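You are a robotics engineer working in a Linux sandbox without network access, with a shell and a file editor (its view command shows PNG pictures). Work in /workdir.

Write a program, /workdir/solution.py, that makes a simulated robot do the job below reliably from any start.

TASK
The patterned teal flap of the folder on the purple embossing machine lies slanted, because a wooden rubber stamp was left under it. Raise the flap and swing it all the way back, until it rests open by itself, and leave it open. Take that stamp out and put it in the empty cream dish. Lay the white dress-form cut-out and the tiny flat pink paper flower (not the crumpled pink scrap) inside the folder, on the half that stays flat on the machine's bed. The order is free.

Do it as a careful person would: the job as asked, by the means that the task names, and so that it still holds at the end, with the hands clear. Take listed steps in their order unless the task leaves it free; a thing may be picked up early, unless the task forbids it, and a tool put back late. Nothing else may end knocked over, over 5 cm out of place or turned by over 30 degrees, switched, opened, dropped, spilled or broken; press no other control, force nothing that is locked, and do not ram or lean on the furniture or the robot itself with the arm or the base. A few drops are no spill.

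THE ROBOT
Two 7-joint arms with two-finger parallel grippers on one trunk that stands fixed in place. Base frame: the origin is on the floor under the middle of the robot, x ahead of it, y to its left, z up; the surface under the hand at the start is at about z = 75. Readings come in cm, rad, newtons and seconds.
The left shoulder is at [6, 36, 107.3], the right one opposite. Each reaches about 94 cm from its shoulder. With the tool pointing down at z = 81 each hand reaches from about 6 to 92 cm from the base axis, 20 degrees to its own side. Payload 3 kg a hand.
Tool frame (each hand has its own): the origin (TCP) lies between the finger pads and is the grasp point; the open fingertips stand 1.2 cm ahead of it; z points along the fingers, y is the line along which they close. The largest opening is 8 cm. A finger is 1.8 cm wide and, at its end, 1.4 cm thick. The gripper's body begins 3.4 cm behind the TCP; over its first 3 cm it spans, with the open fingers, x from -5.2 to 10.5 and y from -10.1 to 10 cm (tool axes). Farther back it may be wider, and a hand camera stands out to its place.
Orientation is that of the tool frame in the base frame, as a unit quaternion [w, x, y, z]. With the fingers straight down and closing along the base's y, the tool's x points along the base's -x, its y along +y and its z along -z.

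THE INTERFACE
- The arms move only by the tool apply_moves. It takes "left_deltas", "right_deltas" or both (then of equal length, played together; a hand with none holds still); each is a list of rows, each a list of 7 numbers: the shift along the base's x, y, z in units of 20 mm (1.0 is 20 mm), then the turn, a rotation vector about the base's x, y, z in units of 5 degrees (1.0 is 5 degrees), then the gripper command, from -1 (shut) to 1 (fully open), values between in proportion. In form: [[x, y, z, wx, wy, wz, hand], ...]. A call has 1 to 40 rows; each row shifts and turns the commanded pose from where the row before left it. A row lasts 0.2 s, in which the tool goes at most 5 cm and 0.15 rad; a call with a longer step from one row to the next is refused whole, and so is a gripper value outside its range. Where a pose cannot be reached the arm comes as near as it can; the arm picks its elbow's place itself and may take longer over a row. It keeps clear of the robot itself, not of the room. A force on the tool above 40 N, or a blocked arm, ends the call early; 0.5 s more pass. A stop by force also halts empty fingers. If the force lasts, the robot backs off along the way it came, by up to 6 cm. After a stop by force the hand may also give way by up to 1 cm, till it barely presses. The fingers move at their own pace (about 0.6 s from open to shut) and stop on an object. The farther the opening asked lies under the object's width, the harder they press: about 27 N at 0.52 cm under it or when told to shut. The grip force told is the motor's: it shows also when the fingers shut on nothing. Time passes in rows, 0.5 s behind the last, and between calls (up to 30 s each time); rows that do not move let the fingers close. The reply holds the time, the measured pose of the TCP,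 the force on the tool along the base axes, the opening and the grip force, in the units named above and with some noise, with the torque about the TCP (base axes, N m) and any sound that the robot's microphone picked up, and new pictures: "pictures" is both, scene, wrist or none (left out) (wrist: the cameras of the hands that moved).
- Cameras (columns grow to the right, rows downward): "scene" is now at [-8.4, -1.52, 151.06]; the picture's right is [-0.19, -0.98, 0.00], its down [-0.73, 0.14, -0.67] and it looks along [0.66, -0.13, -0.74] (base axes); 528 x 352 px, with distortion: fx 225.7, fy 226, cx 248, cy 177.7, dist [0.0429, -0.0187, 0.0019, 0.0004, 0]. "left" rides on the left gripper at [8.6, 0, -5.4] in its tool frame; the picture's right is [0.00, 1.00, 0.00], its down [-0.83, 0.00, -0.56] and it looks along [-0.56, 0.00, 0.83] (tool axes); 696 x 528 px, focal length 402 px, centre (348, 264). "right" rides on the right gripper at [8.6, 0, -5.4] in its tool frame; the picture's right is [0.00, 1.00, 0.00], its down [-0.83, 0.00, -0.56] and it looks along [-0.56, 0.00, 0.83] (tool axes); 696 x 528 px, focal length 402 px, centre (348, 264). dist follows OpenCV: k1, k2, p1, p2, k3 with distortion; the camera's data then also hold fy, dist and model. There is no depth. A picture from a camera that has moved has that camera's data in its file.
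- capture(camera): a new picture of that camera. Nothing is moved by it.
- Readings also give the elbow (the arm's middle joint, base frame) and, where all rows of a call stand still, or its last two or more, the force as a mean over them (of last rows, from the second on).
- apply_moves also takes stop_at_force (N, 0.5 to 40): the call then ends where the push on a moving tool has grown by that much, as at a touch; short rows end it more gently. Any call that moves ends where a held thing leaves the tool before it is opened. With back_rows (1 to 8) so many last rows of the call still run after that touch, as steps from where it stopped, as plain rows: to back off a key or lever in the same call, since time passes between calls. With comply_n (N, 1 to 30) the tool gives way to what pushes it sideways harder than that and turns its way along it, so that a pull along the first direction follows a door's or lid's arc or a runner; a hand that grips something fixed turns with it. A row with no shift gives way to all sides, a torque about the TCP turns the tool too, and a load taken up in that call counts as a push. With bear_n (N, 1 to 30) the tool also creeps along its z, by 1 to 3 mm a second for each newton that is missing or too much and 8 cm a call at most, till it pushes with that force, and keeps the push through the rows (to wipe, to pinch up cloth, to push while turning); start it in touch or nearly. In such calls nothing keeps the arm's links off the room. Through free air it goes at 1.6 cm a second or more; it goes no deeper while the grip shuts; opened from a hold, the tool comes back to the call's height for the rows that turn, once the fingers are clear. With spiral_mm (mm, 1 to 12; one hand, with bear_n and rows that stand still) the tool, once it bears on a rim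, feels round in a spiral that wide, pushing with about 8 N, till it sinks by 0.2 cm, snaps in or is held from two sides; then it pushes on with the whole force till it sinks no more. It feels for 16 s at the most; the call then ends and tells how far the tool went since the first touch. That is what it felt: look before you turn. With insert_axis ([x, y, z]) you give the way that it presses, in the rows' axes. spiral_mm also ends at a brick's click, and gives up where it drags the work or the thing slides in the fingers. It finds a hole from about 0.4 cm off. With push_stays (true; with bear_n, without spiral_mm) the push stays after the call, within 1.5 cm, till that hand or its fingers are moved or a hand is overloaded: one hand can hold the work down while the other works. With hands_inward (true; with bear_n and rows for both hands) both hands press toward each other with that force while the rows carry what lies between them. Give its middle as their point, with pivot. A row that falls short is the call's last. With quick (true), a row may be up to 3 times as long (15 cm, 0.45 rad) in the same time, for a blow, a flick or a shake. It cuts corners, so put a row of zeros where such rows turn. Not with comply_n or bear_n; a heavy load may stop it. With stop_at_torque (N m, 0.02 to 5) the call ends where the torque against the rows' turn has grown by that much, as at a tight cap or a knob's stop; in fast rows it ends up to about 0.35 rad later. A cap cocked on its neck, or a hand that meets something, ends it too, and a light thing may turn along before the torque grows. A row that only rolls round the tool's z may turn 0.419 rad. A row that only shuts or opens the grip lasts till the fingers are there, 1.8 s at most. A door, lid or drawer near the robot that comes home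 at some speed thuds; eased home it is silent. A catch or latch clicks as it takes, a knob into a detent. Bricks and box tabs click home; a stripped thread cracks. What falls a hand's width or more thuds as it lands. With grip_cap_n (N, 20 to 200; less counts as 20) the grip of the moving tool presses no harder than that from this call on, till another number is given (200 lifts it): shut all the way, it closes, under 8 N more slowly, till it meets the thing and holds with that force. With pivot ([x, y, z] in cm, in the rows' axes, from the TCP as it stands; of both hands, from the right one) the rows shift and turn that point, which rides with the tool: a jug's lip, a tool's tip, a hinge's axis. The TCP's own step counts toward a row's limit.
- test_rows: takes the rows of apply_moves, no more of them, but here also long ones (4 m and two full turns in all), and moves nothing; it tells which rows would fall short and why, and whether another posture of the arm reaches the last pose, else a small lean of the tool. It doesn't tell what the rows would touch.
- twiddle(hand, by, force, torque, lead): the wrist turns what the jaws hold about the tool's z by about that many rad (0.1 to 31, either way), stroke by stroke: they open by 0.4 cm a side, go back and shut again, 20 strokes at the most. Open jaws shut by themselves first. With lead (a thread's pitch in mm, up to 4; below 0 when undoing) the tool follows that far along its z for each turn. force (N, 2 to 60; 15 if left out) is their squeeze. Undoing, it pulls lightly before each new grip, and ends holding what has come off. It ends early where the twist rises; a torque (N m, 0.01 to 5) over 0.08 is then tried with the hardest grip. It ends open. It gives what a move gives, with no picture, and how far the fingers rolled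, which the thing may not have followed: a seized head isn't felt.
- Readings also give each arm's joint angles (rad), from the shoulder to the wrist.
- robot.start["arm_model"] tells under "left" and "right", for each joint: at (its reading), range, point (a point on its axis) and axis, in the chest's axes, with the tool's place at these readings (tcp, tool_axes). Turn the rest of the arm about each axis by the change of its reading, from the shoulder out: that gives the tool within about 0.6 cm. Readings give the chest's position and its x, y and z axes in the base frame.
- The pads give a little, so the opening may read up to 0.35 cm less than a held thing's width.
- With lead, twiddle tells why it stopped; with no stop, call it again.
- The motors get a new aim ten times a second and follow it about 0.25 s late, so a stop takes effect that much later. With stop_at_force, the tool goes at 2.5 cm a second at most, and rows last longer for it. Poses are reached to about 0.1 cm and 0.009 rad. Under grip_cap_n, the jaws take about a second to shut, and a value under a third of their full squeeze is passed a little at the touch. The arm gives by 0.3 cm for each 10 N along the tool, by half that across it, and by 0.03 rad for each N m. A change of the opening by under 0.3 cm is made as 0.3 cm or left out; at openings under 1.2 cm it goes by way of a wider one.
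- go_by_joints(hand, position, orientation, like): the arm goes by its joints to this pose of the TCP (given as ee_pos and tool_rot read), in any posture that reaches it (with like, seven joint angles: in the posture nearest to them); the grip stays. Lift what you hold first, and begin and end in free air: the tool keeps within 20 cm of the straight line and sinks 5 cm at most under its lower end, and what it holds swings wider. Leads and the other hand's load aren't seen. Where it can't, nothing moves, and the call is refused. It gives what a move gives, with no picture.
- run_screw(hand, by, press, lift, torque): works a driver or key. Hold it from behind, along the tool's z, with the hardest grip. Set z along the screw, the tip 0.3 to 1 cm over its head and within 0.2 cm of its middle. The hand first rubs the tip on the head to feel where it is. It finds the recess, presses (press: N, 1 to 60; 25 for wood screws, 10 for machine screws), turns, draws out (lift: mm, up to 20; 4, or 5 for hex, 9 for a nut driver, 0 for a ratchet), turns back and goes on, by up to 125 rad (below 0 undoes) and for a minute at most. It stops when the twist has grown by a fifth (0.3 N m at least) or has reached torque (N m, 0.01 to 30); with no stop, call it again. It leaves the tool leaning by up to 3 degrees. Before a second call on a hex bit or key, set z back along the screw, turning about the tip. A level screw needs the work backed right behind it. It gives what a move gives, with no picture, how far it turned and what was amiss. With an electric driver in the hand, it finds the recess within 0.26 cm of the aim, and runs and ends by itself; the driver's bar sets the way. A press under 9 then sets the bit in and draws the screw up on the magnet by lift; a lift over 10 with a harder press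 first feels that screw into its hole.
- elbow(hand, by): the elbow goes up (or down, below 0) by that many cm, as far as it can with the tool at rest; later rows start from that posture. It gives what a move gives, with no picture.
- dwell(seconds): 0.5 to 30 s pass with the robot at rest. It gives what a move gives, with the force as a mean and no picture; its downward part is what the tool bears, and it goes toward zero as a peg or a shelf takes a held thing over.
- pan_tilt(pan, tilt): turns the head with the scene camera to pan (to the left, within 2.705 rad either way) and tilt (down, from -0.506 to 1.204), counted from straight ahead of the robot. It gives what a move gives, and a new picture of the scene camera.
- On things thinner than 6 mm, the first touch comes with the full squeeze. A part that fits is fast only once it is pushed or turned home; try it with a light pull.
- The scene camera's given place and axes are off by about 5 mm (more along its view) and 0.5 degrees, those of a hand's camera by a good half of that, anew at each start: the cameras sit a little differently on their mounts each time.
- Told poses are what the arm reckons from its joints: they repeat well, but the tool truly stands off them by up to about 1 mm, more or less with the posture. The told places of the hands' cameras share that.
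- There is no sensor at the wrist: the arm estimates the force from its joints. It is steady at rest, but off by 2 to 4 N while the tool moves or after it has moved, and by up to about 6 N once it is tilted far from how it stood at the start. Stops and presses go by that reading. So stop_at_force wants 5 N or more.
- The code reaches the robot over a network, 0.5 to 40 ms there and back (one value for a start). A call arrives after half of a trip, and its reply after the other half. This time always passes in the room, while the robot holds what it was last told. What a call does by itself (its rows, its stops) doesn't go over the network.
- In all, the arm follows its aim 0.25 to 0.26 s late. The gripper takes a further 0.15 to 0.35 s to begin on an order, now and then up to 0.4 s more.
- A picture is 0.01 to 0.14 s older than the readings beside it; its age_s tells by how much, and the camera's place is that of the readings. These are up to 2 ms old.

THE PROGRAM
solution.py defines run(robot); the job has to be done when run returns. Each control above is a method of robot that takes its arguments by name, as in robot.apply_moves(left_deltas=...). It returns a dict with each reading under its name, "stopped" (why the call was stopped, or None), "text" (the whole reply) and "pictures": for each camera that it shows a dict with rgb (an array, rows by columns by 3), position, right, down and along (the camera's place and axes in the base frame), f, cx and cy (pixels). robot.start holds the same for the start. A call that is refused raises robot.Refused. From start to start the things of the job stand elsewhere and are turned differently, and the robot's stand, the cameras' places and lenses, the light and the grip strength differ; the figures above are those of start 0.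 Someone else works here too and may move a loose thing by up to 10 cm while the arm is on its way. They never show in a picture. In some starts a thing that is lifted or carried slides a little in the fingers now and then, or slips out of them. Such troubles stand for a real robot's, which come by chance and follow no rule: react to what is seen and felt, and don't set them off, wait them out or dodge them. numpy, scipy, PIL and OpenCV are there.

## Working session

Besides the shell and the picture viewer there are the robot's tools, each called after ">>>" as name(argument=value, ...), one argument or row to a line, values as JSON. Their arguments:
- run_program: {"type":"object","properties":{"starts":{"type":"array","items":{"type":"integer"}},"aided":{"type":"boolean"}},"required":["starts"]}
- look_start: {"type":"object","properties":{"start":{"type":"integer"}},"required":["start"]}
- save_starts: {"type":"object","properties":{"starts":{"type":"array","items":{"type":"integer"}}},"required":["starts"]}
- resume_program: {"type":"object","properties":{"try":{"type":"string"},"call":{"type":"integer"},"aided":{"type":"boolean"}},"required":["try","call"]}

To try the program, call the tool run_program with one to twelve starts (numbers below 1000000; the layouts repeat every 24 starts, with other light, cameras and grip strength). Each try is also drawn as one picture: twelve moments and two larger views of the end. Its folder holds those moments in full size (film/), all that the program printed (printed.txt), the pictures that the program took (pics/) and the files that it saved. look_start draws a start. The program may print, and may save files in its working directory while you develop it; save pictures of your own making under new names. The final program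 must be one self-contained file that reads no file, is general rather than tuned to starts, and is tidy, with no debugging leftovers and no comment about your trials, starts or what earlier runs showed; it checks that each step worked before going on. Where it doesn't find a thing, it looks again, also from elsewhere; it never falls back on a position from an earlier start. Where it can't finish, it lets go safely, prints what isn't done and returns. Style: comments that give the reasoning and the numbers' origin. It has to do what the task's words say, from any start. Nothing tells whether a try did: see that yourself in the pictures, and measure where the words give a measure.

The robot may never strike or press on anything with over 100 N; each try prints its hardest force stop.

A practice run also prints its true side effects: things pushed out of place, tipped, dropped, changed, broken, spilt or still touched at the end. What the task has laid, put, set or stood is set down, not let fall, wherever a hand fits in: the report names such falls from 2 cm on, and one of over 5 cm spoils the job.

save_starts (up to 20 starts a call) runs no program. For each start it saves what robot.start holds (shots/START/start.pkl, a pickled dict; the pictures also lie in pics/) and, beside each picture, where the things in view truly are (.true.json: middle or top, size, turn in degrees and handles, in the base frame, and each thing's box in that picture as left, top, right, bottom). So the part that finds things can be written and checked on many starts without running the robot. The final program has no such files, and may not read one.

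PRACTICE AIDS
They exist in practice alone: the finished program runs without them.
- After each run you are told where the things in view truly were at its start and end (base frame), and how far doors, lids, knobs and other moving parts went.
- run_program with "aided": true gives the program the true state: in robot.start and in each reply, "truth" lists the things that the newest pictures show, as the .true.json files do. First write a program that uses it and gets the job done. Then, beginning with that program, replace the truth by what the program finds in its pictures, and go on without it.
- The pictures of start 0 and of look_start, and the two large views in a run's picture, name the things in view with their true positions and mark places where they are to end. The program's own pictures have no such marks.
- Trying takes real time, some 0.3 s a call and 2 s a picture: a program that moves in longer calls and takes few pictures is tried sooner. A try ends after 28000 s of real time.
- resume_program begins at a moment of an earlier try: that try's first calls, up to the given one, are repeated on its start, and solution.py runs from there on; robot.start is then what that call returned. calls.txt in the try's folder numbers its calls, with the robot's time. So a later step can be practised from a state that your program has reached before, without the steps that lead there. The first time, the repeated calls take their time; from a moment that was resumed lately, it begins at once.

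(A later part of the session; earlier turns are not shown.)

>>> run_program(
  starts=[147,148,149,150,151,152,153,154,155,156,157,158],
)

```text
start 147: the program ran to its end; ended at 254 s after 106 calls; force stops 0; side effects: none; picture: runs/063_start147/film.png
truly, at the start (base frame, cm): embossing folder lid middle [86.1, -12.2, 81.4], turned to 20.5 degrees (shut 0.0, open 150.0); rubber stamp middle [85.9, -15.5, 80.2], turned -90.0 degrees; dish top [78.1, 3.6, 75.7], turned -176.0 degrees; chipboard dress form middle [61.8, -15.0, 75.2], turned -90.0 degrees; embossing folder top [85.9, -12.5, 78.9], turned -90.0 degrees; paper flower middle [61.0, -7.0, 75.3], turned -90.0 degrees; bead tub middle [63.0, 4.0, 77.8], turned -90.0 degrees; punch lever middle [71.8, -32.5, 80.6], turned to -0.0 degrees (shut 0.0, open 20.0); bead dish middle [78.1, 3.6, 76.6], turned -176.0 degrees; card strip middle [65.5, -23.5, 75.0], turned -86.0 degrees; circle punch middle [68.5, -34.5, 77.5], turned -90.0 degrees; paper pad middle [66.4, -50.4, 75.2], turned -109.0 degrees; card kit pack middle [71.2, -47.9, 75.6], turned -109.0 degrees
truly, at the end (base frame, cm): embossing folder lid middle [86.1, -0.1, 82.4], turned to 150.0 degrees (shut 0.0, open 150.0); rubber stamp middle [78.2, 3.5, 77.4], turned -119.0 degrees; dish top [78.1, 3.6, 75.7], turned -176.0 degrees; chipboard dress form middle [84.2, -15.3, 79.0], turned -89.0 degrees; embossing folder top [85.9, -12.5, 78.9], turned -90.0 degrees; paper flower middle [82.1, -10.2, 79.1], turned -76.0 degrees; punch lever middle [71.8, -32.5, 80.6], turned to -0.0 degrees (shut 0.0, open 20.0); card strip middle [65.5, -23.5, 75.0], turned -86.0 degrees; punch ram middle [71.5,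 -32.5, 78.6], slid to -0.0 (shut 0.0, open 1.6); circle punch middle [68.5, -34.5, 77.5], turned -90.0 degrees; card blank middle [45.0, -55.0, 75.0], turned -90.0 degrees; paper pad middle [66.4, -50.4, 75.2], turned -109.0 degrees; bead tub middle [63.0, 4.0, 77.8], turned -90.0 degrees; card kit pack middle [71.2, -47.9, 75.6], turned -109.0 degrees
truly, parts that move: embossing folder lid turns from 0 (shut) to 150 (open) degrees: 20.5 at the start, 20.5 to 150 on the way, 150 at the end; punch lever turns from 0 (shut) to 20 (open) degrees: -0 at the start, -0 to -0 on the way, -0 at the end; embosser bed slides from 0 (shut) to 228 (open) mm: -0 at the start, -0 to -0 on the way, 0 at the end; embosser crank turns from 0 (shut) to 360 (open) degrees: -0 at the start, -0 to -0 on the way, 0 at the end; embosser roller turns from 0 (shut) to 360 (open) degrees: -0 at the start, -0 to -0 on the way, 0 at the end; punch ram slides from 0 (shut) to 16 (open) mm: -0 at the start, -0 to -0 on the way, -0 at the end
Done: the flap lies open, the stamp is in the dish, the form and the flower are in the folder.

start 148: the program ran to its end; ended at 282 s after 110 calls; force stops 0; side effects: none; picture: runs/063_start148/film.png
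truly, at the start (base frame, cm): embossing folder lid middle [81.1, 2.8, 81.4], turned to 20.5 degrees (shut 0.0, open 150.0); rubber stamp middle [80.9, -0.5, 80.2], turned -90.0 degrees; dish top [71.0, 19.7, 75.7], turned -161.0 degrees; chipboard dress form middle [56.8, 0.0, 75.2], turned -90.0 degrees; embossing folder top [80.9, 2.5, 78.9], turned -90.0 degrees; paper flower middle [56.0, 8.0, 75.3], turned -90.0 degrees; punch lever middle [66.8, -17.5, 80.6], turned to -0.0 degrees (shut 0.0, open 20.0); bead tub middle [58.0, 19.0, 77.8], turned -90.0 degrees; circle punch middle [63.5, -19.5, 77.5], turned -90.0 degrees; card kit pack middle [66.2, -32.9, 75.6], turned -110.0 degrees; card strip middle [60.5, -8.5, 75.0], turned -86.0 degrees; cream rosette middle [73.6, -32.7, 76.7]; paper pad middle [61.4, -35.4, 75.2], turned -110.0 degrees; bead dish middle [71.0, 19.7, 76.6], turned -161.0 degrees; blush rosette middle [77.2, -36.0, 78.6]; crumpled paper scrap middle [80.4, -13.8, 76.0]
truly, at the end (base frame, cm): embossing folder lid middle [81.1, 14.9, 82.4], turned to 150.0 degrees (shut 0.0, open 150.0); rubber stamp middle [70.9, 19.7, 77.4], turned -137.0 degrees; dish top [71.0, 19.7, 75.7], turned -161.0 degrees; chipboard dress form middle [79.0, -0.3, 79.0], turned -90.0 degrees; embossing folder top [80.9, 2.5, 78.9], turned -90.0 degrees; paper flower middle [76.9, 4.8, 79.1], turned -77.0 degrees; card blank middle [40.0, -40.0, 75.0], turned -90.0 degrees; bead tub middle [58.0, 19.0, 77.8], turned -90.0 degrees; paper pad middle [61.4, -35.4, 75.2], turned -110.0 degrees; punch lever middle [66.8, -17.5, 80.6], turned to -0.0 degrees (shut 0.0, open 20.0); card kit pack middle [66.2, -32.9, 75.6], turned -110.0 degrees; punch ram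 middle [66.5, -17.5, 78.6], slid to -0.0 (shut 0.0, open 1.6); circle punch middle [63.5, -19.5, 77.5], turned -90.0 degrees; bead dish middle [71.0, 19.7, 76.6], turned -161.0 degrees; card strip middle [60.5, -8.5, 75.0], turned -86.0 degrees; cream rosette middle [73.6, -32.7, 76.7]
truly, parts that move: embossing folder lid turns from 0 (shut) to 150 (open) degrees: 20.5 at the start, 20.5 to 150 on the way, 150 at the end; punch lever turns from 0 (shut) to 20 (open) degrees: -0 at the start, -0 to -0 on the way, -0 at the end; embosser bed slides from 0 (shut) to 228 (open) mm: -0 at the start, -0 to -0 on the way, 0 at the end; punch ram slides from 0 (shut) to 16 (open) mm: -0 at the start, -0 to -0 on the way, -0 at the end; embosser roller turns from 0 (shut) to 360 (open) degrees: -0 at the start, -0 to -0 on the way, 0 at the end; embosser crank turns from 0 (shut) to 360 (open) degrees: -0 at the start, -0 to -0 on the way, 0 at the end
Done: the flap lies open, the stamp is in the dish, the form and the flower are in the folder.

start 149: the program ran to its end; ended at 380 s after 140 calls; force stops 0; side effects: none; picture: runs/063_start149/film.png
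truly, at the start (base frame, cm): embossing folder lid middle [81.1, -7.2, 81.4], turned to 20.5 degrees (shut 0.0, open 150.0); rubber stamp middle [80.9, -10.5, 80.2], turned -90.0 degrees; dish top [66.6, 8.8, 75.7], turned -178.0 degrees; chipboard dress form middle [56.8, -10.0, 75.2], turned -90.0 degrees; embossing folder top [80.9, -7.5, 78.9], turned -90.0 degrees; paper flower middle [56.0, -2.0, 75.3], turned -90.0 degrees; punch lever middle [66.8, -27.5, 80.6], turned to -0.0 degrees (shut 0.0, open 20.0); bead tub middle [58.0, 9.0, 77.8], turned -90.0 degrees; circle punch middle [63.5, -29.5, 77.5], turned -90.0 degrees; bead dish middle [66.6, 8.8, 76.6], turned -178.0 degrees; card kit pack middle [66.2, -42.9, 75.6], turned -110.0 degrees; cream rosette middle [73.6, -42.7, 76.7]; paper pad middle [61.4, -45.4, 75.2], turned -110.0 degrees; blush rosette middle [77.2, -46.0, 78.6]; card strip middle [60.5, -18.5, 75.0], turned -86.0 degrees; pearl paint cap middle [83.2, -50.8, 83.2], turned 10.0 degrees
truly, at the end (base frame, cm): embossing folder lid middle [81.1, 4.9, 82.4], turned to 150.0 degrees (shut 0.0, open 150.0); rubber stamp middle [66.6, 8.8, 77.4], turned -180.0 degrees; dish top [66.6, 8.8, 75.7], turned -178.0 degrees; chipboard dress form middle [79.2, -10.4, 79.0], turned -90.0 degrees; embossing folder top [80.9, -7.5, 78.9], turned -90.0 degrees; paper flower middle [77.1, -5.4, 79.1], turned -76.0 degrees; punch lever middle [66.8, -27.5, 80.6], turned to -0.0 degrees (shut 0.0, open 20.0); circle punch middle [63.5, -29.5, 77.5], turned -90.0 degrees; card strip middle [60.5, -18.5, 75.0], turned -86.0 degrees; card blank middle [40.0, -50.0, 75.0], turned -90.0 degrees; bead tub middle [58.0, 9.0, 77.8], turned -90.0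 degrees; paper pad middle [61.4, -45.4, 75.2], turned -110.0 degrees; card kit pack middle [66.2, -42.9, 75.6], turned -110.0 degrees; bead dish middle [66.6, 8.8, 76.6], turned -178.0 degrees; cream rosette middle [73.6, -42.7, 76.7]; blush rosette middle [77.2, -46.0, 78.6]
truly, parts that move: embossing folder lid turns from 0 (shut) to 150 (open) degrees: 20.5 at the start, 20.5 to 150 on the way, 150 at the end; punch lever turns from 0 (shut) to 20 (open) degrees: -0 at the start, -0 to -0 on the way, -0 at the end; embosser bed slides from 0 (shut) to 228 (open) mm: -0 at the start, -0 to -0 on the way, 0 at the end; embosser crank turns from 0 (shut) to 360 (open) degrees: -0 at the start, -0 to 0.1 on the way, 0 at the end; punch ram slides from 0 (shut) to 16 (open) mm: -0 at the start, -0 to -0 on the way, -0 at the end; embosser roller turns from 0 (shut) to 360 (open) degrees: -0 at the start, -0 to 0.1 on the way, 0 at the end
Done: the flap lies open, the stamp is in the dish, the form and the flower are in the folder.

start 150: the program ran to its end; ended at 275 s after 108 calls; force stops 0; side effects: none; picture: runs/063_start150/film.png
truly, at the start (base frame, cm): embossing folder lid middle [76.1, 2.8, 81.4], turned to 20.5 degrees (shut 0.0, open 150.0); rubber stamp middle [75.9, -0.5, 80.2], turned -90.0 degrees; dish top [68.5, 20.2, 75.7], turned 69.0 degrees; chipboard dress form middle [51.8, 0.0, 75.2], turned -90.0 degrees; embossing folder top [75.9, 2.5, 78.9], turned -90.0 degrees; paper flower middle [51.0, 8.0, 75.3], turned -90.0 degrees; bead dish middle [68.5, 20.2, 76.6], turned 69.0 degrees; bead tub middle [53.0, 19.0, 77.8], turned -90.0 degrees; punch lever middle [61.8, -17.5, 80.6], turned to -0.0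 degrees (shut 0.0, open 20.0); circle punch middle [58.5, -19.5, 77.5], turned -90.0 degrees; card strip middle [55.5, -8.5, 75.0], turned -86.0 degrees; embosser bed middle [76.1, 2.5, 78.5], slid to -0.0 (shut 0.0, open 22.8); embosser crank middle [88.5, -10.2, 87.7], turned to -0.0 degrees (shut 0.0, open 360.0); crumpled paper scrap middle [75.4, -13.8, 76.0]
truly, at the end (base frame, cm): embossing folder lid middle [76.1, 14.9, 82.4], turned to 150.0 degrees (shut 0.0, open 150.0); rubber stamp middle [68.4, 20.1, 77.5], turned -121.0 degrees; dish top [68.5, 20.2, 75.7], turned 69.0 degrees; chipboard dress form middle [74.2, -0.3, 79.0], turned -90.0 degrees; embossing folder top [75.9, 2.5, 78.9], turned -90.0 degrees; paper flower middle [72.2, 4.7, 79.1], turned -60.0 degrees; bead tub middle [53.0, 19.0, 77.8], turned -90.0 degrees; punch lever middle [61.8, -17.5, 80.6], turned to -0.0 degrees (shut 0.0, open 20.0); paper pad middle [56.4, -35.4, 75.2], turned -110.0 degrees; punch ram middle [61.5, -17.5, 78.6], slid to -0.0 (shut 0.0, open 1.6); card kit pack middle [61.2, -32.9, 75.6], turned -110.0 degrees; card blank middle [35.0, -40.0, 75.0], turned -90.0 degrees; circle punch middle [58.5, -19.5, 77.5], turned -90.0 degrees; cream rosette middle [68.6, -32.7, 76.7]; blush rosette middle [72.2, -36.0, 78.6]; bead dish middle [68.5, 20.2, 76.6], turned 69.0 degrees
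truly, parts that move: embossing folder lid turns from 0 (shut) to 150 (open) degrees: 20.5 at the start, 20.5 to 150 on the way, 150 at the end; punch lever turns from 0 (shut) to 20 (open) degrees: -0 at the start, -0 to -0 on the way, -0 at the end; embosser bed slides from 0 (shut) to 228 (open) mm: -0 at the start, -0 to -0 on the way, 0 at the end; embosser crank turns from 0 (shut) to 360 (open) degrees: -0 at the start, -0 to -0 on the way, 0 at the end; punch ram slides from 0 (shut) to 16 (open) mm: -0 at the start, -0 to -0 on the way, -0 at the end; embosser roller turns from 0 (shut) to 360 (open) degrees: -0 at the start, -0 to -0 on the way, 0 at the end
Done: the flap lies open, the stamp is in the dish, the form and the flower are in the folder.

start 151: the program ran to its end; ended at 262 s after 106 calls; force stops 0; side effects: none; picture: runs/063_start151/film.png
truly, at the start (base frame, cm): embossing folder lid middle [81.1, -12.2, 81.4], turned to 20.5 degrees (shut 0.0, open 150.0); rubber stamp middle [80.9, -15.5, 80.2], turned -90.0 degrees; dish top [75.3, 3.6, 75.7], turned 93.0 degrees; chipboard dress form middle [56.8, -15.0, 75.2], turned -90.0 degrees; embossing folder top [80.9, -12.5, 78.9], turned -90.0 degrees; paper flower middle [56.0, -7.0, 75.3], turned -90.0 degrees; bead tub middle [58.0, 4.0, 77.8], turned -90.0 degrees; punch lever middle [66.8, -32.5, 80.6], turned to -0.0 degrees (shut 0.0, open 20.0); card strip middle [60.5, -23.5, 75.0], turned -86.0 degrees; circle punch middle [63.5, -34.5, 77.5], turned -90.0 degrees; bead dish middle [75.3, 3.6, 76.6], turned 93.0 degrees; card blank middle [40.0, -55.0, 75.0], turned -90.0 degrees; paper pad middle [61.4, -50.4, 75.2], turned -109.0 degrees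; card kit pack middle [66.2, -47.9, 75.6], turned -109.0 degrees
truly, at the end (base frame, cm): embossing folder lid middle [81.1, -0.1, 82.4], turned to 150.0 degrees (shut 0.0, open 150.0); rubber stamp middle [75.2, 3.4, 77.4], turned -120.0 degrees; dish top [75.3, 3.6, 75.7], turned 93.0 degrees; chipboard dress form middle [79.0, -15.1, 79.0], turned -90.0 degrees; embossing folder top [80.9, -12.5, 78.9], turned -90.0 degrees; paper flower middle [77.0, -10.2, 79.1], turned -77.0 degrees; punch lever middle [66.8, -32.5, 80.6], turned to -0.0 degrees (shut 0.0, open 20.0); card strip middle [60.5, -23.5, 75.0], turned -86.0 degrees; circle punch middle [63.5, -34.5, 77.5], turned -90.0 degrees; paper pad middle [61.4, -50.4, 75.2], turned -109.0 degrees; card blank middle [40.0, -55.0, 75.0], turned -90.0 degrees; bead tub middle [58.0, 4.0, 77.8], turned -90.0 degrees; card kit pack middle [66.2, -47.9, 75.6], turned -109.0 degrees; cream rosette middle [73.6, -47.7, 76.7]; crumpled paper scrap middle [80.4, -28.8, 76.0]
truly, parts that move: embossing folder lid turns from 0 (shut) to 150 (open) degrees: 20.5 at the start, 20.5 to 150 on the way, 150 at the end; punch lever turns from 0 (shut) to 20 (open) degrees: -0 at the start, -0 to -0 on the way, -0 at the end; embosser bed slides from 0 (shut) to 228 (open) mm: -0 at the start, -0 to -0 on the way, 0 at the end; embosser crank turns from 0 (shut) to 360 (open) degrees: -0 at the start, -0 to -0 on the way, 0 at the end; embosser roller turns from 0 (shut) to 360 (open) degrees: -0 at the start, -0 to -0 on the way, 0 at the end; punch ram slides from 0 (shut) to 16 (open) mm: -0 at the start, -0 to -0 on the way, -0 at the end
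Done: the flap lies open, the stamp is in the dish, the form and the flower are in the folder.

start 152: the program ran to its end; ended at 256 s after 106 calls; force stops 0; side effects: none; picture: runs/063_start152/film.png
truly, at the start (base frame, cm): embossing folder lid middle [81.1, 7.8, 81.4], turned to 20.5 degrees (shut 0.0, open 150.0); rubber stamp middle [80.9, 4.5, 80.2], turned -90.0 degrees; dish top [65.3, 13.8, 75.7], turned 173.0 degrees; chipboard dress form middle [56.8, 5.0, 75.2], turned -90.0 degrees; embossing folder top [80.9, 7.5, 78.9], turned -90.0 degrees; paper flower middle [56.0, 13.0, 75.3], turned -90.0 degrees; punch lever middle [66.8, -12.5, 80.6], turned to -0.0 degrees (shut 0.0, open 20.0); circle punch middle [63.5, -14.5, 77.5], turned -90.0 degrees; bead tub middle [58.0, 24.0, 77.8], turned -90.0 degrees; card strip middle [60.5, -3.5, 75.0], turned -86.0 degrees; paper pad middle [61.4, -30.4, 75.2], turned -110.0 degrees; card kit pack middle [66.2, -27.9, 75.6], turned -110.0 degrees; card blank middle [40.0, -35.0, 75.0], turned -90.0 degrees; cream rosette middle [73.6, -27.7, 76.7]; blush rosette middle [77.2, -31.0, 78.6]
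truly, at the end (base frame, cm): embossing folder lid middle [81.1, 19.9, 82.4], turned to 150.0 degrees (shut 0.0, open 150.0); rubber stamp middle [65.3, 13.6, 77.4], turned -89.0 degrees; dish top [65.3, 13.8, 75.7], turned 173.0 degrees; chipboard dress form middle [79.1, 4.6, 79.0], turned -90.0 degrees; embossing folder top [80.9, 7.5, 78.9], turned -90.0 degrees; paper flower middle [77.0, 9.7, 79.1], turned -75.0 degrees; bead tub middle [58.0, 24.0, 77.8], turned -90.0 degrees; card blank middle [40.0, -35.0, 75.0], turned -90.0 degrees; paper pad middle [61.4, -30.4, 75.2], turned -110.0 degrees; card kit pack middle [66.2, -27.9, 75.6], turned -110.0 degrees; punch lever middle [66.8, -12.5, 80.6], turned to -0.0 degrees (shut 0.0, open 20.0); punch ram middle [66.5, -12.5, 78.6], slid to -0.0 (shut 0.0, open 1.6); bead dish middle [65.3, 13.8, 76.6], turned 173.0 degrees; circle punch middle [63.5, -14.5, 77.5], turned -90.0 degrees; cream rosette middle [73.6, -27.7, 76.7]; blush rosette middle [77.2, -31.0, 78.6]
truly, parts that move: embossing folder lid turns from 0 (shut) to 150 (open) degrees: 20.5 at the start, 20.5 to 150 on the way, 150 at the end; punch lever turns from 0 (shut) to 20 (open) degrees: -0 at the start, -0 to -0 on the way, -0 at the end; embosser bed slides from 0 (shut) to 228 (open) mm: -0 at the start, -0 to -0 on the way, 0 at the end; punch ram slides from 0 (shut) to 16 (open) mm: -0 at the start, -0 to -0 on the way, -0 at the end; embosser crank turns from 0 (shut) to 360 (open) degrees: -0 at the start, -0 to -0 on the way, 0 at the end; embosser roller turns from 0 (shut) to 360 (open) degrees: -0 at the start, -0 to -0 on the way, 0 at the end
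Done: the flap lies open, the stamp is in the dish, the form and the flower are in the folder.

start 153: the program ran to its end; ended at 380 s after 144 calls; force stops 0; side effects: none; picture: runs/063_start153/film.png
truly, at the start (base frame, cm): embossing folder lid middle [81.1, -2.2, 81.4], turned to 20.5 degrees (shut 0.0, open 150.0); rubber stamp middle [80.9, -5.5, 80.2], turned -90.0 degrees; dish top [70.2, 15.0, 75.7], turned 6.0 degrees; chipboard dress form middle [56.8, -5.0, 75.2], turned -90.0 degrees; embossing folder top [80.9, -2.5, 78.9], turned -90.0 degrees; paper flower middle [56.0, 3.0, 75.3], turned -90.0 degrees; punch lever middle [66.8, -22.5, 80.6], turned to -0.0 degrees (shut 0.0, open 20.0); circle punch middle [63.5, -24.5, 77.5], turned -90.0 degrees; bead tub middle [58.0, 14.0, 77.8], turned -90.0 degrees; bead dish middle [70.2, 15.0, 76.6], turned 6.0 degrees; card strip middle [60.5, -13.5, 75.0], turned -86.0 degrees; card kit pack middle [66.2, -37.9, 75.6], turned -110.0 degrees; paper pad middle [61.4, -40.4, 75.2], turned -110.0 degrees; cream rosette middle [73.6, -37.7, 76.7]; blush rosette middle [77.2, -41.0, 78.6]; crumpled paper scrap middle [80.4, -18.8, 76.0]
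truly, at the end (base frame, cm): embossing folder lid middle [81.1, 9.9, 82.4], turned to 150.0 degrees (shut 0.0, open 150.0); rubber stamp middle [70.2, 15.0, 77.4], turned 163.0 degrees; dish top [70.2, 15.0, 75.7], turned 6.0 degrees; chipboard dress form middle [78.9, -5.3, 79.0], turned -91.0 degrees; embossing folder top [80.9, -2.5, 78.9], turned -90.0 degrees; paper flower middle [76.9, -0.3, 79.1], turned -7.0 degrees; punch lever middle [66.8, -22.5, 80.6], turned to -0.0 degrees (shut 0.0, open 20.0); card blank middle [40.0, -45.0, 75.0], turned -90.0 degrees; bead tub middle [58.0, 14.0, 77.8], turned -90.0 degrees; punch ram middle [66.5, -22.5, 78.6], slid to -0.0 (shut 0.0, open 1.6); paper pad middle [61.4, -40.4, 75.2], turned -110.0 degrees; circle punch middle [63.5, -24.5, 77.5], turned -90.0 degrees; card kit pack middle [66.2, -37.9, 75.6], turned -110.0 degrees; card strip middle [60.5, -13.5, 75.0], turned -86.0 degrees; cream rosette middle [73.6, -37.7, 76.7]; bead dish middle [70.2, 15.0, 76.6], turned 6.0 degrees
truly, parts that move: embossing folder lid turns from 0 (shut) to 150 (open) degrees: 20.5 at the start, 20.5 to 150 on the way, 150 at the end; punch lever turns from 0 (shut) to 20 (open) degrees: -0 at the start, -0 to -0 on the way, -0 at the end; embosser bed slides from 0 (shut) to 228 (open) mm: -0 at the start, -0 to -0 on the way, 0 at the end; embosser crank turns from 0 (shut) to 360 (open) degrees: -0 at the start, -0 to -0 on the way, 0 at the end; punch ram slides from 0 (shut) to 16 (open) mm: -0 at the start, -0 to -0 on the way, -0 at the end; embosser roller turns from 0 (shut) to 360 (open) degrees: -0 at the start, -0 to -0 on the way, 0 at the end
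Done: the flap lies open, the stamp is in the dish, the form and the flower are in the folder.

start 154: the program ran to its end; ended at 291 s after 110 calls; force stops 0; side effects: none; picture: runs/063_start154/film.png
truly, at the start (base frame, cm): embossing folder lid middle [76.1, 2.8, 81.4], turned to 20.5 degrees (shut 0.0, open 150.0); rubber stamp middle [75.9, -0.5, 80.2], turned -90.0 degrees; dish top [68.3, 19.9, 75.7], turned 82.0 degrees; chipboard dress form middle [51.8, 0.0, 75.2], turned -90.0 degrees; embossing folder top [75.9, 2.5, 78.9], turned -90.0 degrees; paper flower middle [51.0, 8.0, 75.3], turned -90.0 degrees; punch lever middle [61.8, -17.5, 80.6], turned to -0.0 degrees (shut 0.0, open 20.0); circle punch middle [58.5, -19.5, 77.5], turned -90.0 degrees; card strip middle [55.5, -8.5, 75.0], turned -86.0 degrees; crumpled paper scrap middle [75.4, -13.8, 76.0]; card kit pack middle [61.2, -32.9, 75.6], turned -110.0 degrees; cream rosette middle [68.6, -32.7, 76.7]; embosser crank middle [88.5, -10.2, 87.7], turned to -0.0 degrees (shut 0.0, open 360.0); paper pad middle [56.4, -35.4, 75.2], turned -110.0 degrees; embosser bed middle [76.1, 2.5, 78.5], slid to -0.0 (shut 0.0, open 22.8); blush rosette middle [72.2, -36.0, 78.6]
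truly, at the end (base frame, cm): embossing folder lid middle [76.1, 14.9, 82.4], turned to 150.0 degrees (shut 0.0, open 150.0); rubber stamp middle [68.2, 19.7, 77.4], turned -120.0 degrees; dish top [68.3, 19.9, 75.7], turned 82.0 degrees; chipboard dress form middle [74.2, -0.4, 79.0], turned -90.0 degrees; embossing folder top [75.9, 2.5, 78.9], turned -90.0 degrees; paper flower middle [72.1, 4.6, 79.1], turned -59.0 degrees; bead tub middle [53.0, 19.0, 77.8], turned -90.0 degrees; punch lever middle [61.8, -17.5, 80.6], turned to -0.0 degrees (shut 0.0, open 20.0); paper pad middle [56.4, -35.4, 75.2], turned -110.0 degrees; punch ram middle [61.5, -17.5, 78.6], slid to -0.0 (shut 0.0, open 1.6); card kit pack middle [61.2, -32.9, 75.6], turned -110.0 degrees; card blank middle [35.0, -40.0, 75.0], turned -90.0 degrees; circle punch middle [58.5, -19.5, 77.5], turned -90.0 degrees; cream rosette middle [68.6, -32.7, 76.7]; bead dish middle [68.3, 19.9, 76.6], turned 82.0 degrees; blush rosette middle [72.2, -36.0, 78.6]
truly, parts that move: embossing folder lid turns from 0 (shut) to 150 (open) degrees: 20.5 at the start, 20.5 to 150 on the way, 150 at the end; punch lever turns from 0 (shut) to 20 (open) degrees: -0 at the start, -0 to -0 on the way, -0 at the end; embosser crank turns from 0 (shut) to 360 (open) degrees: -0 at the start, -0 to -0 on the way, 0 at the end; embosser bed slides from 0 (shut) to 228 (open) mm: -0 at the start, -0 to -0 on the way, 0 at the end; punch ram slides from 0 (shut) to 16 (open) mm: -0 at the start, -0 to -0 on the way, -0 at the end; embosser roller turns from 0 (shut) to 360 (open) degrees: -0 at the start, -0 to -0 on the way, 0 at the end
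Done: the flap lies open, the stamp is in the dish, the form and the flower are in the folder.

start 155: the program ran to its end; ended at 266 s after 106 calls; force stops 0; side effects: none; picture: runs/063_start155/film.png
truly, at the start (base frame, cm): embossing folder lid middle [81.1, -2.2, 81.4], turned to 20.5 degrees (shut 0.0, open 150.0); rubber stamp middle [80.9, -5.5, 80.2], turned -90.0 degrees; dish top [69.7, 15.5, 75.7], turned 123.0 degrees; chipboard dress form middle [56.8, -5.0, 75.2], turned -90.0 degrees; embossing folder top [80.9, -2.5, 78.9], turned -90.0 degrees; paper flower middle [56.0, 3.0, 75.3], turned -90.0 degrees; punch lever middle [66.8, -22.5, 80.6], turned to -0.0 degrees (shut 0.0, open 20.0); circle punch middle [63.5, -24.5, 77.5], turned -90.0 degrees; card strip middle [60.5, -13.5, 75.0], turned -86.0 degrees; bead tub middle [58.0, 14.0, 77.8], turned -90.0 degrees; card kit pack middle [66.2, -37.9, 75.6], turned -110.0 degrees; paper pad middle [61.4, -40.4, 75.2], turned -110.0 degrees; bead dish middle [69.7, 15.5, 76.6], turned 123.0 degrees; crumpled paper scrap middle [80.4, -18.8, 76.0]; cream rosette middle [73.6, -37.7, 76.7]; embosser bed middle [81.1, -2.5, 78.5], slid to -0.0 (shut 0.0, open 22.8)
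truly, at the end (base frame, cm): embossing folder lid middle [81.1, 9.9, 82.4], turned to 150.0 degrees (shut 0.0, open 150.0); rubber stamp middle [69.7, 15.3, 77.4], turned -120.0 degrees; dish top [69.7, 15.5, 75.7], turned 123.0 degrees; chipboard dress form middle [79.2, -5.4, 79.0], turned -90.0 degrees; embossing folder top [80.9, -2.5, 78.9], turned -90.0 degrees; paper flower middle [76.9, -0.4, 79.1], turned -60.0 degrees; punch lever middle [66.8, -22.5, 80.6], turned to -0.0 degrees (shut 0.0, open 20.0); bead tub middle [58.0, 14.0, 77.8], turned -90.0 degrees; card blank middle [40.0, -45.0, 75.0], turned -90.0 degrees; punch ram middle [66.5, -22.5, 78.6], slid to -0.0 (shut 0.0, open 1.6); paper pad middle [61.4, -40.4, 75.2], turned -110.0 degrees; circle punch middle [63.5, -24.5, 77.5], turned -90.0 degrees; card kit pack middle [66.2, -37.9, 75.6], turned -110.0 degrees; card strip middle [60.5, -13.5, 75.0], turned -86.0 degrees; bead dish middle [69.7, 15.5, 76.6], turned 123.0 degrees; cream rosette middle [73.6, -37.7, 76.7]
truly, parts that move: embossing folder lid turns from 0 (shut) to 150 (open) degrees: 20.5 at the start, 20.5 to 150 on the way, 150 at the end; punch lever turns from 0 (shut) to 20 (open) degrees: -0 at the start, -0 to -0 on the way, -0 at the end; embosser bed slides from 0 (shut) to 228 (open) mm: -0 at the start, -0 to -0 on the way, 0 at the end; embosser crank turns from 0 (shut) to 360 (open) degrees: -0 at the start, -0 to -0 on the way, 0 at the end; punch ram slides from 0 (shut) to 16 (open) mm: -0 at the start, -0 to -0 on the way, -0 at the end; embosser roller turns from 0 (shut) to 360 (open) degrees: -0 at the start, -0 to -0 on the way, 0 at the end
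Done: the flap lies open, the stamp is in the dish, the form and the flower are in the folder.

start 156: the program ran to its end; ended at 276 s after 106 calls; force stops 0; side effects: none; picture: runs/063_start156/film.png
truly, at the start (base frame, cm): embossing folder lid middle [76.1, -2.2, 81.4], turned to 20.5 degrees (shut 0.0, open 150.0); rubber stamp middle [75.9, -5.5, 80.2], turned -90.0 degrees; dish top [66.3, 15.1, 75.7], turned -125.0 degrees; chipboard dress form middle [51.8, -5.0, 75.2], turned -90.0 degrees; embossing folder top [75.9, -2.5, 78.9], turned -90.0 degrees; paper flower middle [51.0, 3.0, 75.3], turned -90.0 degrees; punch lever middle [61.8, -22.5, 80.6], turned to -0.0 degrees (shut 0.0, open 20.0); bead tub middle [53.0, 14.0, 77.8], turned -90.0 degrees; circle punch middle [58.5, -24.5, 77.5], turned -90.0 degrees; card strip middle [55.5, -13.5, 75.0], turned -86.0 degrees; bead dish middle [66.3, 15.1, 76.6], turned -125.0 degrees; crumpled paper scrap middle [75.4, -18.8, 76.0]; embosser crank middle [88.5, -15.2, 87.7], turned to -0.0 degrees (shut 0.0, open 360.0); embosser bed middle [76.1, -2.5, 78.5], slid to -0.0 (shut 0.0, open 22.8); card kit pack middle [61.2, -37.9, 75.6], turned -110.0 degrees; cream rosette middle [68.6, -37.7, 76.7]
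truly, at the end (base frame, cm): embossing folder lid middle [76.1, 9.9, 82.4], turned to 150.0 degrees (shut 0.0, open 150.0); rubber stamp middle [66.3, 14.9, 77.4], turned -121.0 degrees; dish top [66.3, 15.1, 75.7], turned -125.0 degrees; chipboard dress form middle [74.0, -5.3, 79.0], turned -90.0 degrees; embossing folder top [75.9, -2.5, 78.9], turned -90.0 degrees; paper flower middle [72.0, -0.2, 79.1], turned -78.0 degrees; punch lever middle [61.8, -22.5, 80.6], turned to -0.0 degrees (shut 0.0, open 20.0); punch ram middle [61.5, -22.5, 78.6], slid to -0.0 (shut 0.0, open 1.6); bead tub middle [53.0, 14.0, 77.8], turned -90.0 degrees; circle punch middle [58.5, -24.5, 77.5], turned -90.0 degrees; paper pad middle [56.4, -40.4, 75.2], turned -110.0 degrees; card kit pack middle [61.2, -37.9, 75.6], turned -110.0 degrees; card blank middle [35.0, -45.0, 75.0], turned -90.0 degrees; card strip middle [55.5, -13.5, 75.0], turned -86.0 degrees; cream rosette middle [68.6, -37.7, 76.7]; bead dish middle [66.3, 15.1, 76.6], turned -125.0 degrees
truly, parts that move: embossing folder lid turns from 0 (shut) to 150 (open) degrees: 20.5 at the start, 20.5 to 150 on the way, 150 at the end; punch lever turns from 0 (shut) to 20 (open) degrees: -0 at the start, -0 to -0 on the way, -0 at the end; embosser crank turns from 0 (shut) to 360 (open) degrees: -0 at the start, -0 to -0 on the way, 0 at the end; embosser bed slides from 0 (shut) to 228 (open) mm: -0 at the start, -0 to -0 on the way, 0 at the end; punch ram slides from 0 (shut) to 16 (open) mm: -0 at the start, -0 to -0 on the way, -0 at the end; embosser roller turns from 0 (shut) to 360 (open) degrees: -0 at the start, -0 to -0 on the way, 0 at the end
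Done: the flap lies open, the stamp is in the dish, the form and the flower are in the folder.

start 157: the program ran to its end; ended at 403 s after 149 calls; force stops 0; side effects: none; picture: runs/063_start157/film.png
truly, at the start (base frame, cm): embossing folder lid middle [76.1, -7.2, 81.4], turned to 20.5 degrees (shut 0.0, open 150.0); rubber stamp middle [75.9, -10.5, 80.2], turned -90.0 degrees; dish top [65.2, 10.0, 75.7], turned -82.0 degrees; chipboard dress form middle [51.8, -10.0, 75.2], turned -90.0 degrees; embossing folder top [75.9, -7.5, 78.9], turned -90.0 degrees; paper flower middle [51.0, -2.0, 75.3], turned -90.0 degrees; punch lever middle [61.8, -27.5, 80.6], turned to -0.0 degrees (shut 0.0, open 20.0); circle punch middle [58.5, -29.5, 77.5], turned -90.0 degrees; card strip middle [55.5, -18.5, 75.0], turned -86.0 degrees; bead dish middle [65.2, 10.0, 76.6], turned -82.0 degrees; bead tub middle [53.0, 9.0, 77.8], turned -90.0 degrees; card kit pack middle [61.2, -42.9, 75.6], turned -109.0 degrees; cream rosette middle [68.6, -42.7, 76.7]; paper pad middle [56.4, -45.4, 75.2], turned -109.0 degrees; crumpled paper scrap middle [75.4, -23.8, 76.0]; blush rosette middle [72.2, -46.0, 78.6]
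truly, at the end (base frame, cm): embossing folder lid middle [76.1, 4.9, 82.4], turned to 150.0 degrees (shut 0.0, open 150.0); rubber stamp middle [65.2, 9.9, 77.4], turned 60.0 degrees; dish top [65.2, 10.0, 75.7], turned -82.0 degrees; chipboard dress form middle [73.6, -10.3, 79.0], turned -90.0 degrees; embossing folder top [75.9, -7.5, 78.9], turned -90.0 degrees; paper flower middle [72.0, -5.4, 79.1], turned -75.0 degrees; punch lever middle [61.8, -27.5, 80.6], turned to -0.0 degrees (shut 0.0, open 20.0); circle punch middle [58.5, -29.5, 77.5], turned -90.0 degrees; card strip middle [55.5, -18.5, 75.0], turned -86.0 degrees; paper pad middle [56.4, -45.4, 75.2], turned -109.0 degrees; bead tub middle [53.0, 9.0, 77.8], turned -90.0 degrees; card kit pack middle [61.2, -42.9, 75.6], turned -109.0 degrees; card blank middle [35.0, -50.0, 75.0], turned -90.0 degrees; cream rosette middle [68.6, -42.7, 76.7]; bead dish middle [65.2, 10.0, 76.6], turned -82.0 degrees; blush rosette middle [72.2, -46.0, 78.6]
truly, parts that move: embossing folder lid turns from 0 (shut) to 150 (open) degrees: 20.5 at the start, 20.5 to 150 on the way, 150 at the end; punch lever turns from 0 (shut) to 20 (open) degrees: -0 at the start, -0 to -0 on the way, -0 at the end; embosser bed slides from 0 (shut) to 228 (open) mm: -0 at the start, -0 to -0 on the way, 0 at the end; embosser crank turns from 0 (shut) to 360 (open) degrees: -0 at the start, -0 to 0.1 on the way, 0.1 at the end; embosser roller turns from 0 (shut) to 360 (open) degrees: -0 at the start, -0 to 0.1 on the way, 0.1 at the end; punch ram slides from 0 (shut) to 16 (open) mm: -0 at the start, -0 to -0 on the way, -0 at the end
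Done: the flap lies open, the stamp is in the dish, the form and the flower are in the folder.

start 158: the program ran to its end; ended at 316 s after 123 calls; force stops 0; side effects: none; picture: runs/063_start158/film.png
truly, at the start (base frame, cm): embossing folder lid middle [81.1, -2.2, 81.4], turned to 20.5 degrees (shut 0.0, open 150.0); rubber stamp middle [80.9, -5.5, 80.2], turned -90.0 degrees; dish top [70.6, 14.9, 75.7], turned 25.0 degrees; chipboard dress form middle [56.8, -5.0, 75.2], turned -90.0 degrees; embossing folder top [80.9, -2.5, 78.9], turned -90.0 degrees; paper flower middle [56.0, 3.0, 75.3], turned -90.0 degrees; punch lever middle [66.8, -22.5, 80.6], turned to -0.0 degrees (shut 0.0, open 20.0); bead tub middle [58.0, 14.0, 77.8], turned -90.0 degrees; circle punch middle [63.5, -24.5, 77.5], turned -90.0 degrees; card kit pack middle [66.2, -37.9, 75.6], turned -110.0 degrees; bead dish middle [70.6, 14.9, 76.6], turned 25.0 degrees; paper pad middle [61.4, -40.4, 75.2], turned -110.0 degrees; cream rosette middle [73.6, -37.7, 76.7]; blush rosette middle [77.2, -41.0, 78.6]; pearl paint cap middle [81.3, -47.8, 83.2], turned -30.0 degrees; card strip middle [60.5, -13.5, 75.0], turned -86.0 degrees
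truly, at the end (base frame, cm): embossing folder lid middle [81.1, 9.9, 82.4], turned to 150.0 degrees (shut 0.0, open 150.0); rubber stamp middle [70.6, 14.7, 77.4], turned -123.0 degrees; dish top [70.6, 14.9, 75.7], turned 25.0 degrees; chipboard dress form middle [79.1, -5.4, 79.0], turned -90.0 degrees; embossing folder top [80.9, -2.5, 78.9], turned -90.0 degrees; paper flower middle [77.0, -0.4, 79.1], turned -77.0 degrees; punch lever middle [66.8, -22.5, 80.6], turned to -0.0 degrees (shut 0.0, open 20.0); card blank middle [40.0, -45.0, 75.0], turned -90.0 degrees; bead tub middle [58.0, 14.0, 77.8], turned -90.0 degrees; punch ram middle [66.5, -22.5, 78.6], slid to -0.0 (shut 0.0, open 1.6); paper pad middle [61.4, -40.4, 75.2], turned -110.0 degrees; circle punch middle [63.5, -24.5, 77.5], turned -90.0 degrees; card kit pack middle [66.2, -37.9, 75.6], turned -110.0 degrees; card strip middle [60.5, -13.5, 75.0], turned -86.0 degrees; cream rosette middle [73.6, -37.7, 76.7]; bead dish middle [70.6, 14.9, 76.6], turned 25.0 degrees
truly, parts that move: embossing folder lid turns from 0 (shut) to 150 (open) degrees: 20.5 at the start, 20.5 to 150 on the way, 150 at the end; punch lever turns from 0 (shut) to 20 (open) degrees: -0 at the start, -0 to -0 on the way, -0 at the end; embosser bed slides from 0 (shut) to 228 (open) mm: -0 at the start, -0 to -0 on the way, 0 at the end; embosser crank turns from 0 (shut) to 360 (open) degrees: -0 at the start, -0 to -0 on the way, 0 at the end; embosser roller turns from 0 (shut) to 360 (open) degrees: -0 at the start, -0 to -0 on the way, 0 at the end; punch ram slides from 0 (shut) to 16 (open) mm: -0 at the start, -0 to -0 on the way, -0 at the end
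Done: the flap lies open, the stamp is in the dish, the form and the flower are in the folder.
```

```bash
cd /workdir; ls runs/063_start149 runs/063_start149/pics | head -70; head -c 1500 runs/063_start149/calls.txt; cat dev/odd.sh
```

```text
runs/063_start149:
calls.txt
film
film.png
pics
printed.txt
solution.py

runs/063_start149/pics:
000_left.json
000_left.png
000_right.json
000_right.png
000_scene.json
000_scene.png
004_right.json
004_right.png
006_right.json
006_right.png
008_right.json
008_right.png
026_right.json
026_right.png
029_right.json
029_right.png
031_right.json
031_right.png
034_right.json
034_right.png
048_right.json
048_right.png
050_right.json
050_right.png
053_right.json
053_right.png
056_right.json
056_right.png
069_right.json
069_right.png
071_right.json
071_right.png
073_right.json
073_right.png
076_right.json
076_right.png
086_right.json
086_right.png
094_right.json
094_right.png
096_right.json
096_right.png
099_right.json
099_right.png
114_right.json
114_right.png
116_right.json
116_right.png
118_right.json
118_right.png
121_right.json
121_right.png
137_right.json
137_right.png
139_right.json
139_right.png
142_right.json
142_right.png
144_right.json
144_right.png
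160_right.json
1 2.7 s apply_moves
2 5.2 s apply_moves
3 5.2 s capture
4 7.2 s apply_moves
5 7.3 s capture
6 9.1 s apply_moves
7 9.1 s capture
8 23.5 s apply_moves
9 25.1 s apply_moves
10 27.4 s apply_moves
11 29.0 s apply_moves
12 32.0 s apply_moves
13 33.4 s apply_moves
14 36.4 s apply_moves
15 37.5 s apply_moves
16 39.8 s apply_moves
17 41.1 s apply_moves
18 42.6 s apply_moves
19 44.5 s apply_moves
20 47.3 s apply_moves
21 47.3 s capture
22 49.5 s apply_moves
23 49.5 s capture
24 51.3 s apply_moves
25 51.4 s capture
26 77.0 s apply_moves
27 77.0 s capture
28 79.2 s apply_moves
29 82.1 s apply_moves
30 85.0 s apply_moves
31 86.6 s apply_moves
32 87.6 s apply_moves
33 89.1 s apply_moves
34 90.2 s apply_moves
35 91.3 s apply_moves
36 93.1 s apply_moves
37 95.4 s apply_moves
38 95.5 s capture
39 97.5 s apply_moves
40 97.5 s capture
41 99.3 s apply_moves
42 99.3 s capture
43 132.8 s apply_moves
44 132.9 s capture
45 135.7 s apply_moves
46 138.5 s apply_moves
47 141.6 s apply_moves
48 143.2 s apply_moves
49 145.3 s apply_moves
50 145.9 s apply_moves
51 147.1 s apply_moves
52 148.0 s apply_moves
53 149.7 s apply_moves
54 153.5 s apply_moves
55 153.5 s capture
56 155.5 s apply_moves
57 155.5 s capture
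58 157.3 s apply_moves
59 157.3 s capture
60 191.1 s apply_moves
61 191.1 s capture
62 193.8 s apply_moves
63 196.7 s apply_moves
64 199.8 s apply_moves
65 201.8 s apply_moves
66 204.0 s apply_moves
67 205.5 s apply_moves
68 208.6 s apply_moves
69 209.4 s apply_moves
70 209.4 s capture
71 210.9 s afor d in runs/$1_start*; do echo "== $d"; grep -E "MOVE|GO FAILED|ERR|Stopped|pick \(False|pick.*stopped|fetch.*None" $d/out.txt | cut -c1-210;  grep "true move" $d/out.txt | grep -vE "\] -> \[[-0-9., ]*(77.4|77.5|79.0|79.1|8[0-9]\.[0-9])\]" | cut -c1-150; grep -E "^[0-9]+ +find.*None" $d/out.txt | grep -v "stamp 3 pic 2" | cut -c1-100; done
```

View /workdir/runs/063_start149/film.png

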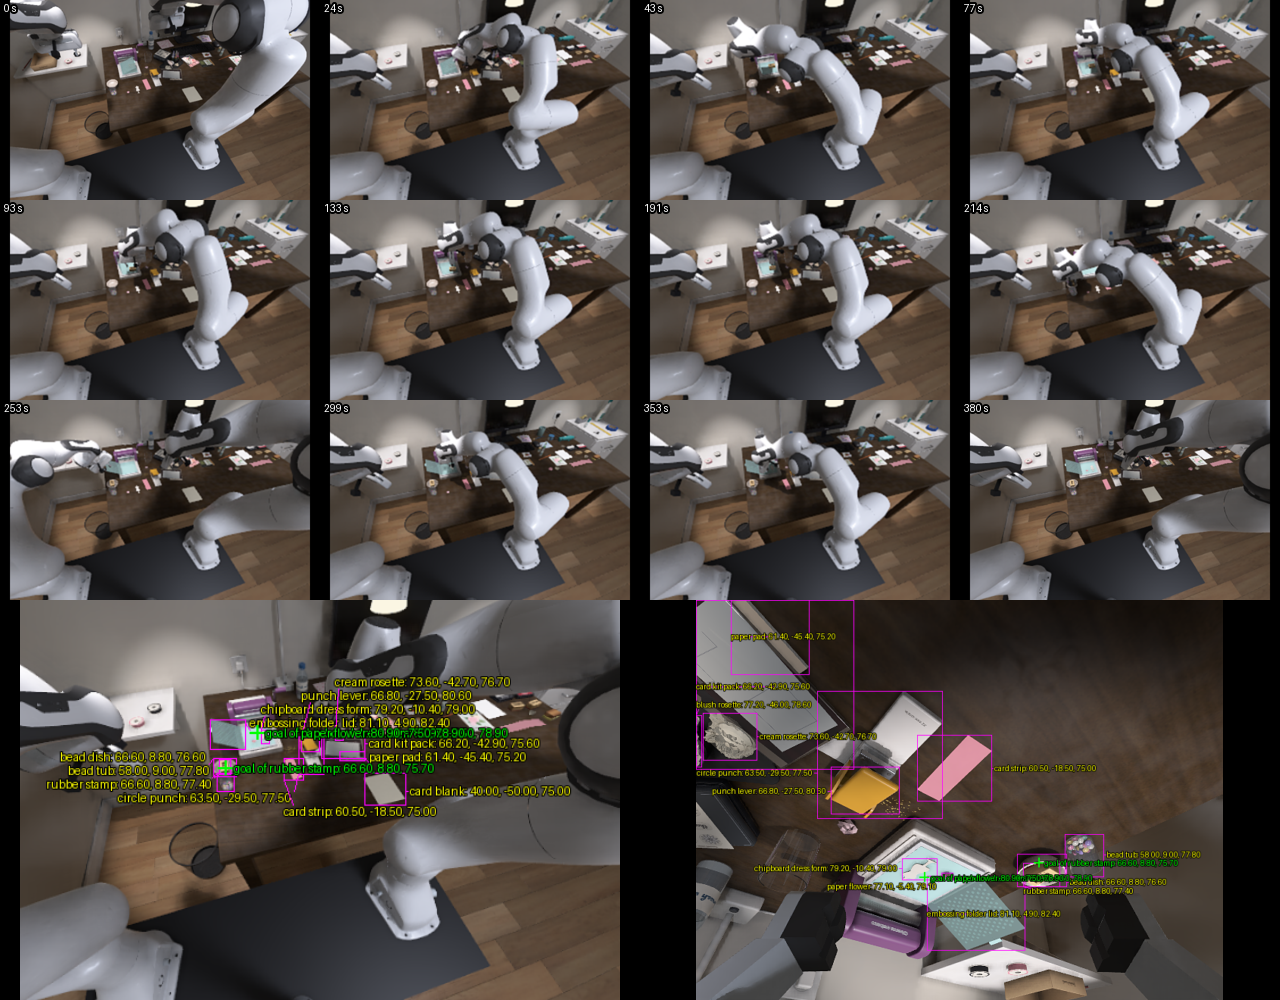

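```bash
cd /workdir; cat > dev/sheet.py <<'E'
import sys,glob,cv2,numpy as np,os
d=sys.argv[1]; lo=int(sys.argv[2]); hi=int(sys.argv[3]); out=sys.argv[4]
fs=sorted(f for f in glob.glob(f'runs/{d}/pics/*.png') if 'scene' not in f and lo<=int(os.path.basename(f)[:3])<=hi)
ims=[]
for f in fs:
    im=cv2.resize(cv2.imread(f),(348,264),interpolation=cv2.INTER_AREA)
    cv2.putText(im,os.path.basename(f)[:-4],(4,16),0,0.55,(0,255,255),2); ims.append(im)
while len(ims)%4: ims.append(np.zeros_like(ims[0]))
cv2.imwrite(out,np.vstack([np.hstack(ims[i:i+4]) for i in range(0,len(ims),4)]))
E
python3 dev/sheet.py 063_start149 26 99 dev/s149.png
for s in 147 149 153 157 158; do echo "== $s"; awk '{printf "%s", ($4=="capture")?"C":($4=="apply_moves"?".":"J")}' runs/063_start$s/calls.txt; echo; ls runs/063_start$s/pics | grep png | grep -v ^000 | tr '\n' ' ' | sed 's/.png//g; s/_right/r/g; s/_left/l/g'; echo; done
```

```text
== 147
..C.C.C.............C.C.C.C........C......C.C.C............C.C.C.C..............C.C.C.C.............C.C.C.
003r 006r 008r 026r 029r 031r 034r 046r 055r 057r 059r 077r 079r 081r 084r 101r 104r 106r 109r 125r 127r 129r 
== 149
..C.C.C.............C.C.C.C..........C.C.C.C..........C.C.C.C........C......C.C.C............C.C.C.C..............C.C.C.C.............C.C.C.
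004r 006r 008r 026r 029r 031r 034r 048r 050r 053r 056r 069r 071r 073r 076r 086r 094r 096r 099r 114r 116r 118r 121r 137r 139r 142r 144r 160r 162r 164r 
== 153
..C.C.C.............C.C.C..C........C......C.C.C.............C.C.C.C..............C.C.C.C...........C.C.C...C.........C.C.C.C.............C.C.C.
004r 006r 008r 026r 029r 031r 035l 048l 057r 059r 061r 079r 081r 083r 086r 103r 105r 108r 111r 124r 127r 129r 134l 145r 147r 149r 152r 167r 169r 171r 
== 157
..C.C.C.............C.C.C.C..........C.C.C.C.C...............C.C.C.C........C......C.C.C.............C..C.C.C..............C.C.C.C.............C.C.C.
003r 006r 008r 026r 029r 031r 034r 048r 051r 053r 056r 058r 078r 081r 083r 086r 096r 104r 106r 108r 124r 128r 130r 133r 149r 151r 153r 156r 171r 173r 175r 
== 158
..C.C.C.............C.C.C.C........C......C.C.C............C.C.C.C..........C.C.C.C..............C.C.C.C.............C.C.C.
004r 006r 008r 026r 029r 031r 034r 046r 055r 057r 059r 076r 078r 080r 083r 096r 098r 100r 103r 120r 122r 124r 127r 143r 145r 147r 
```

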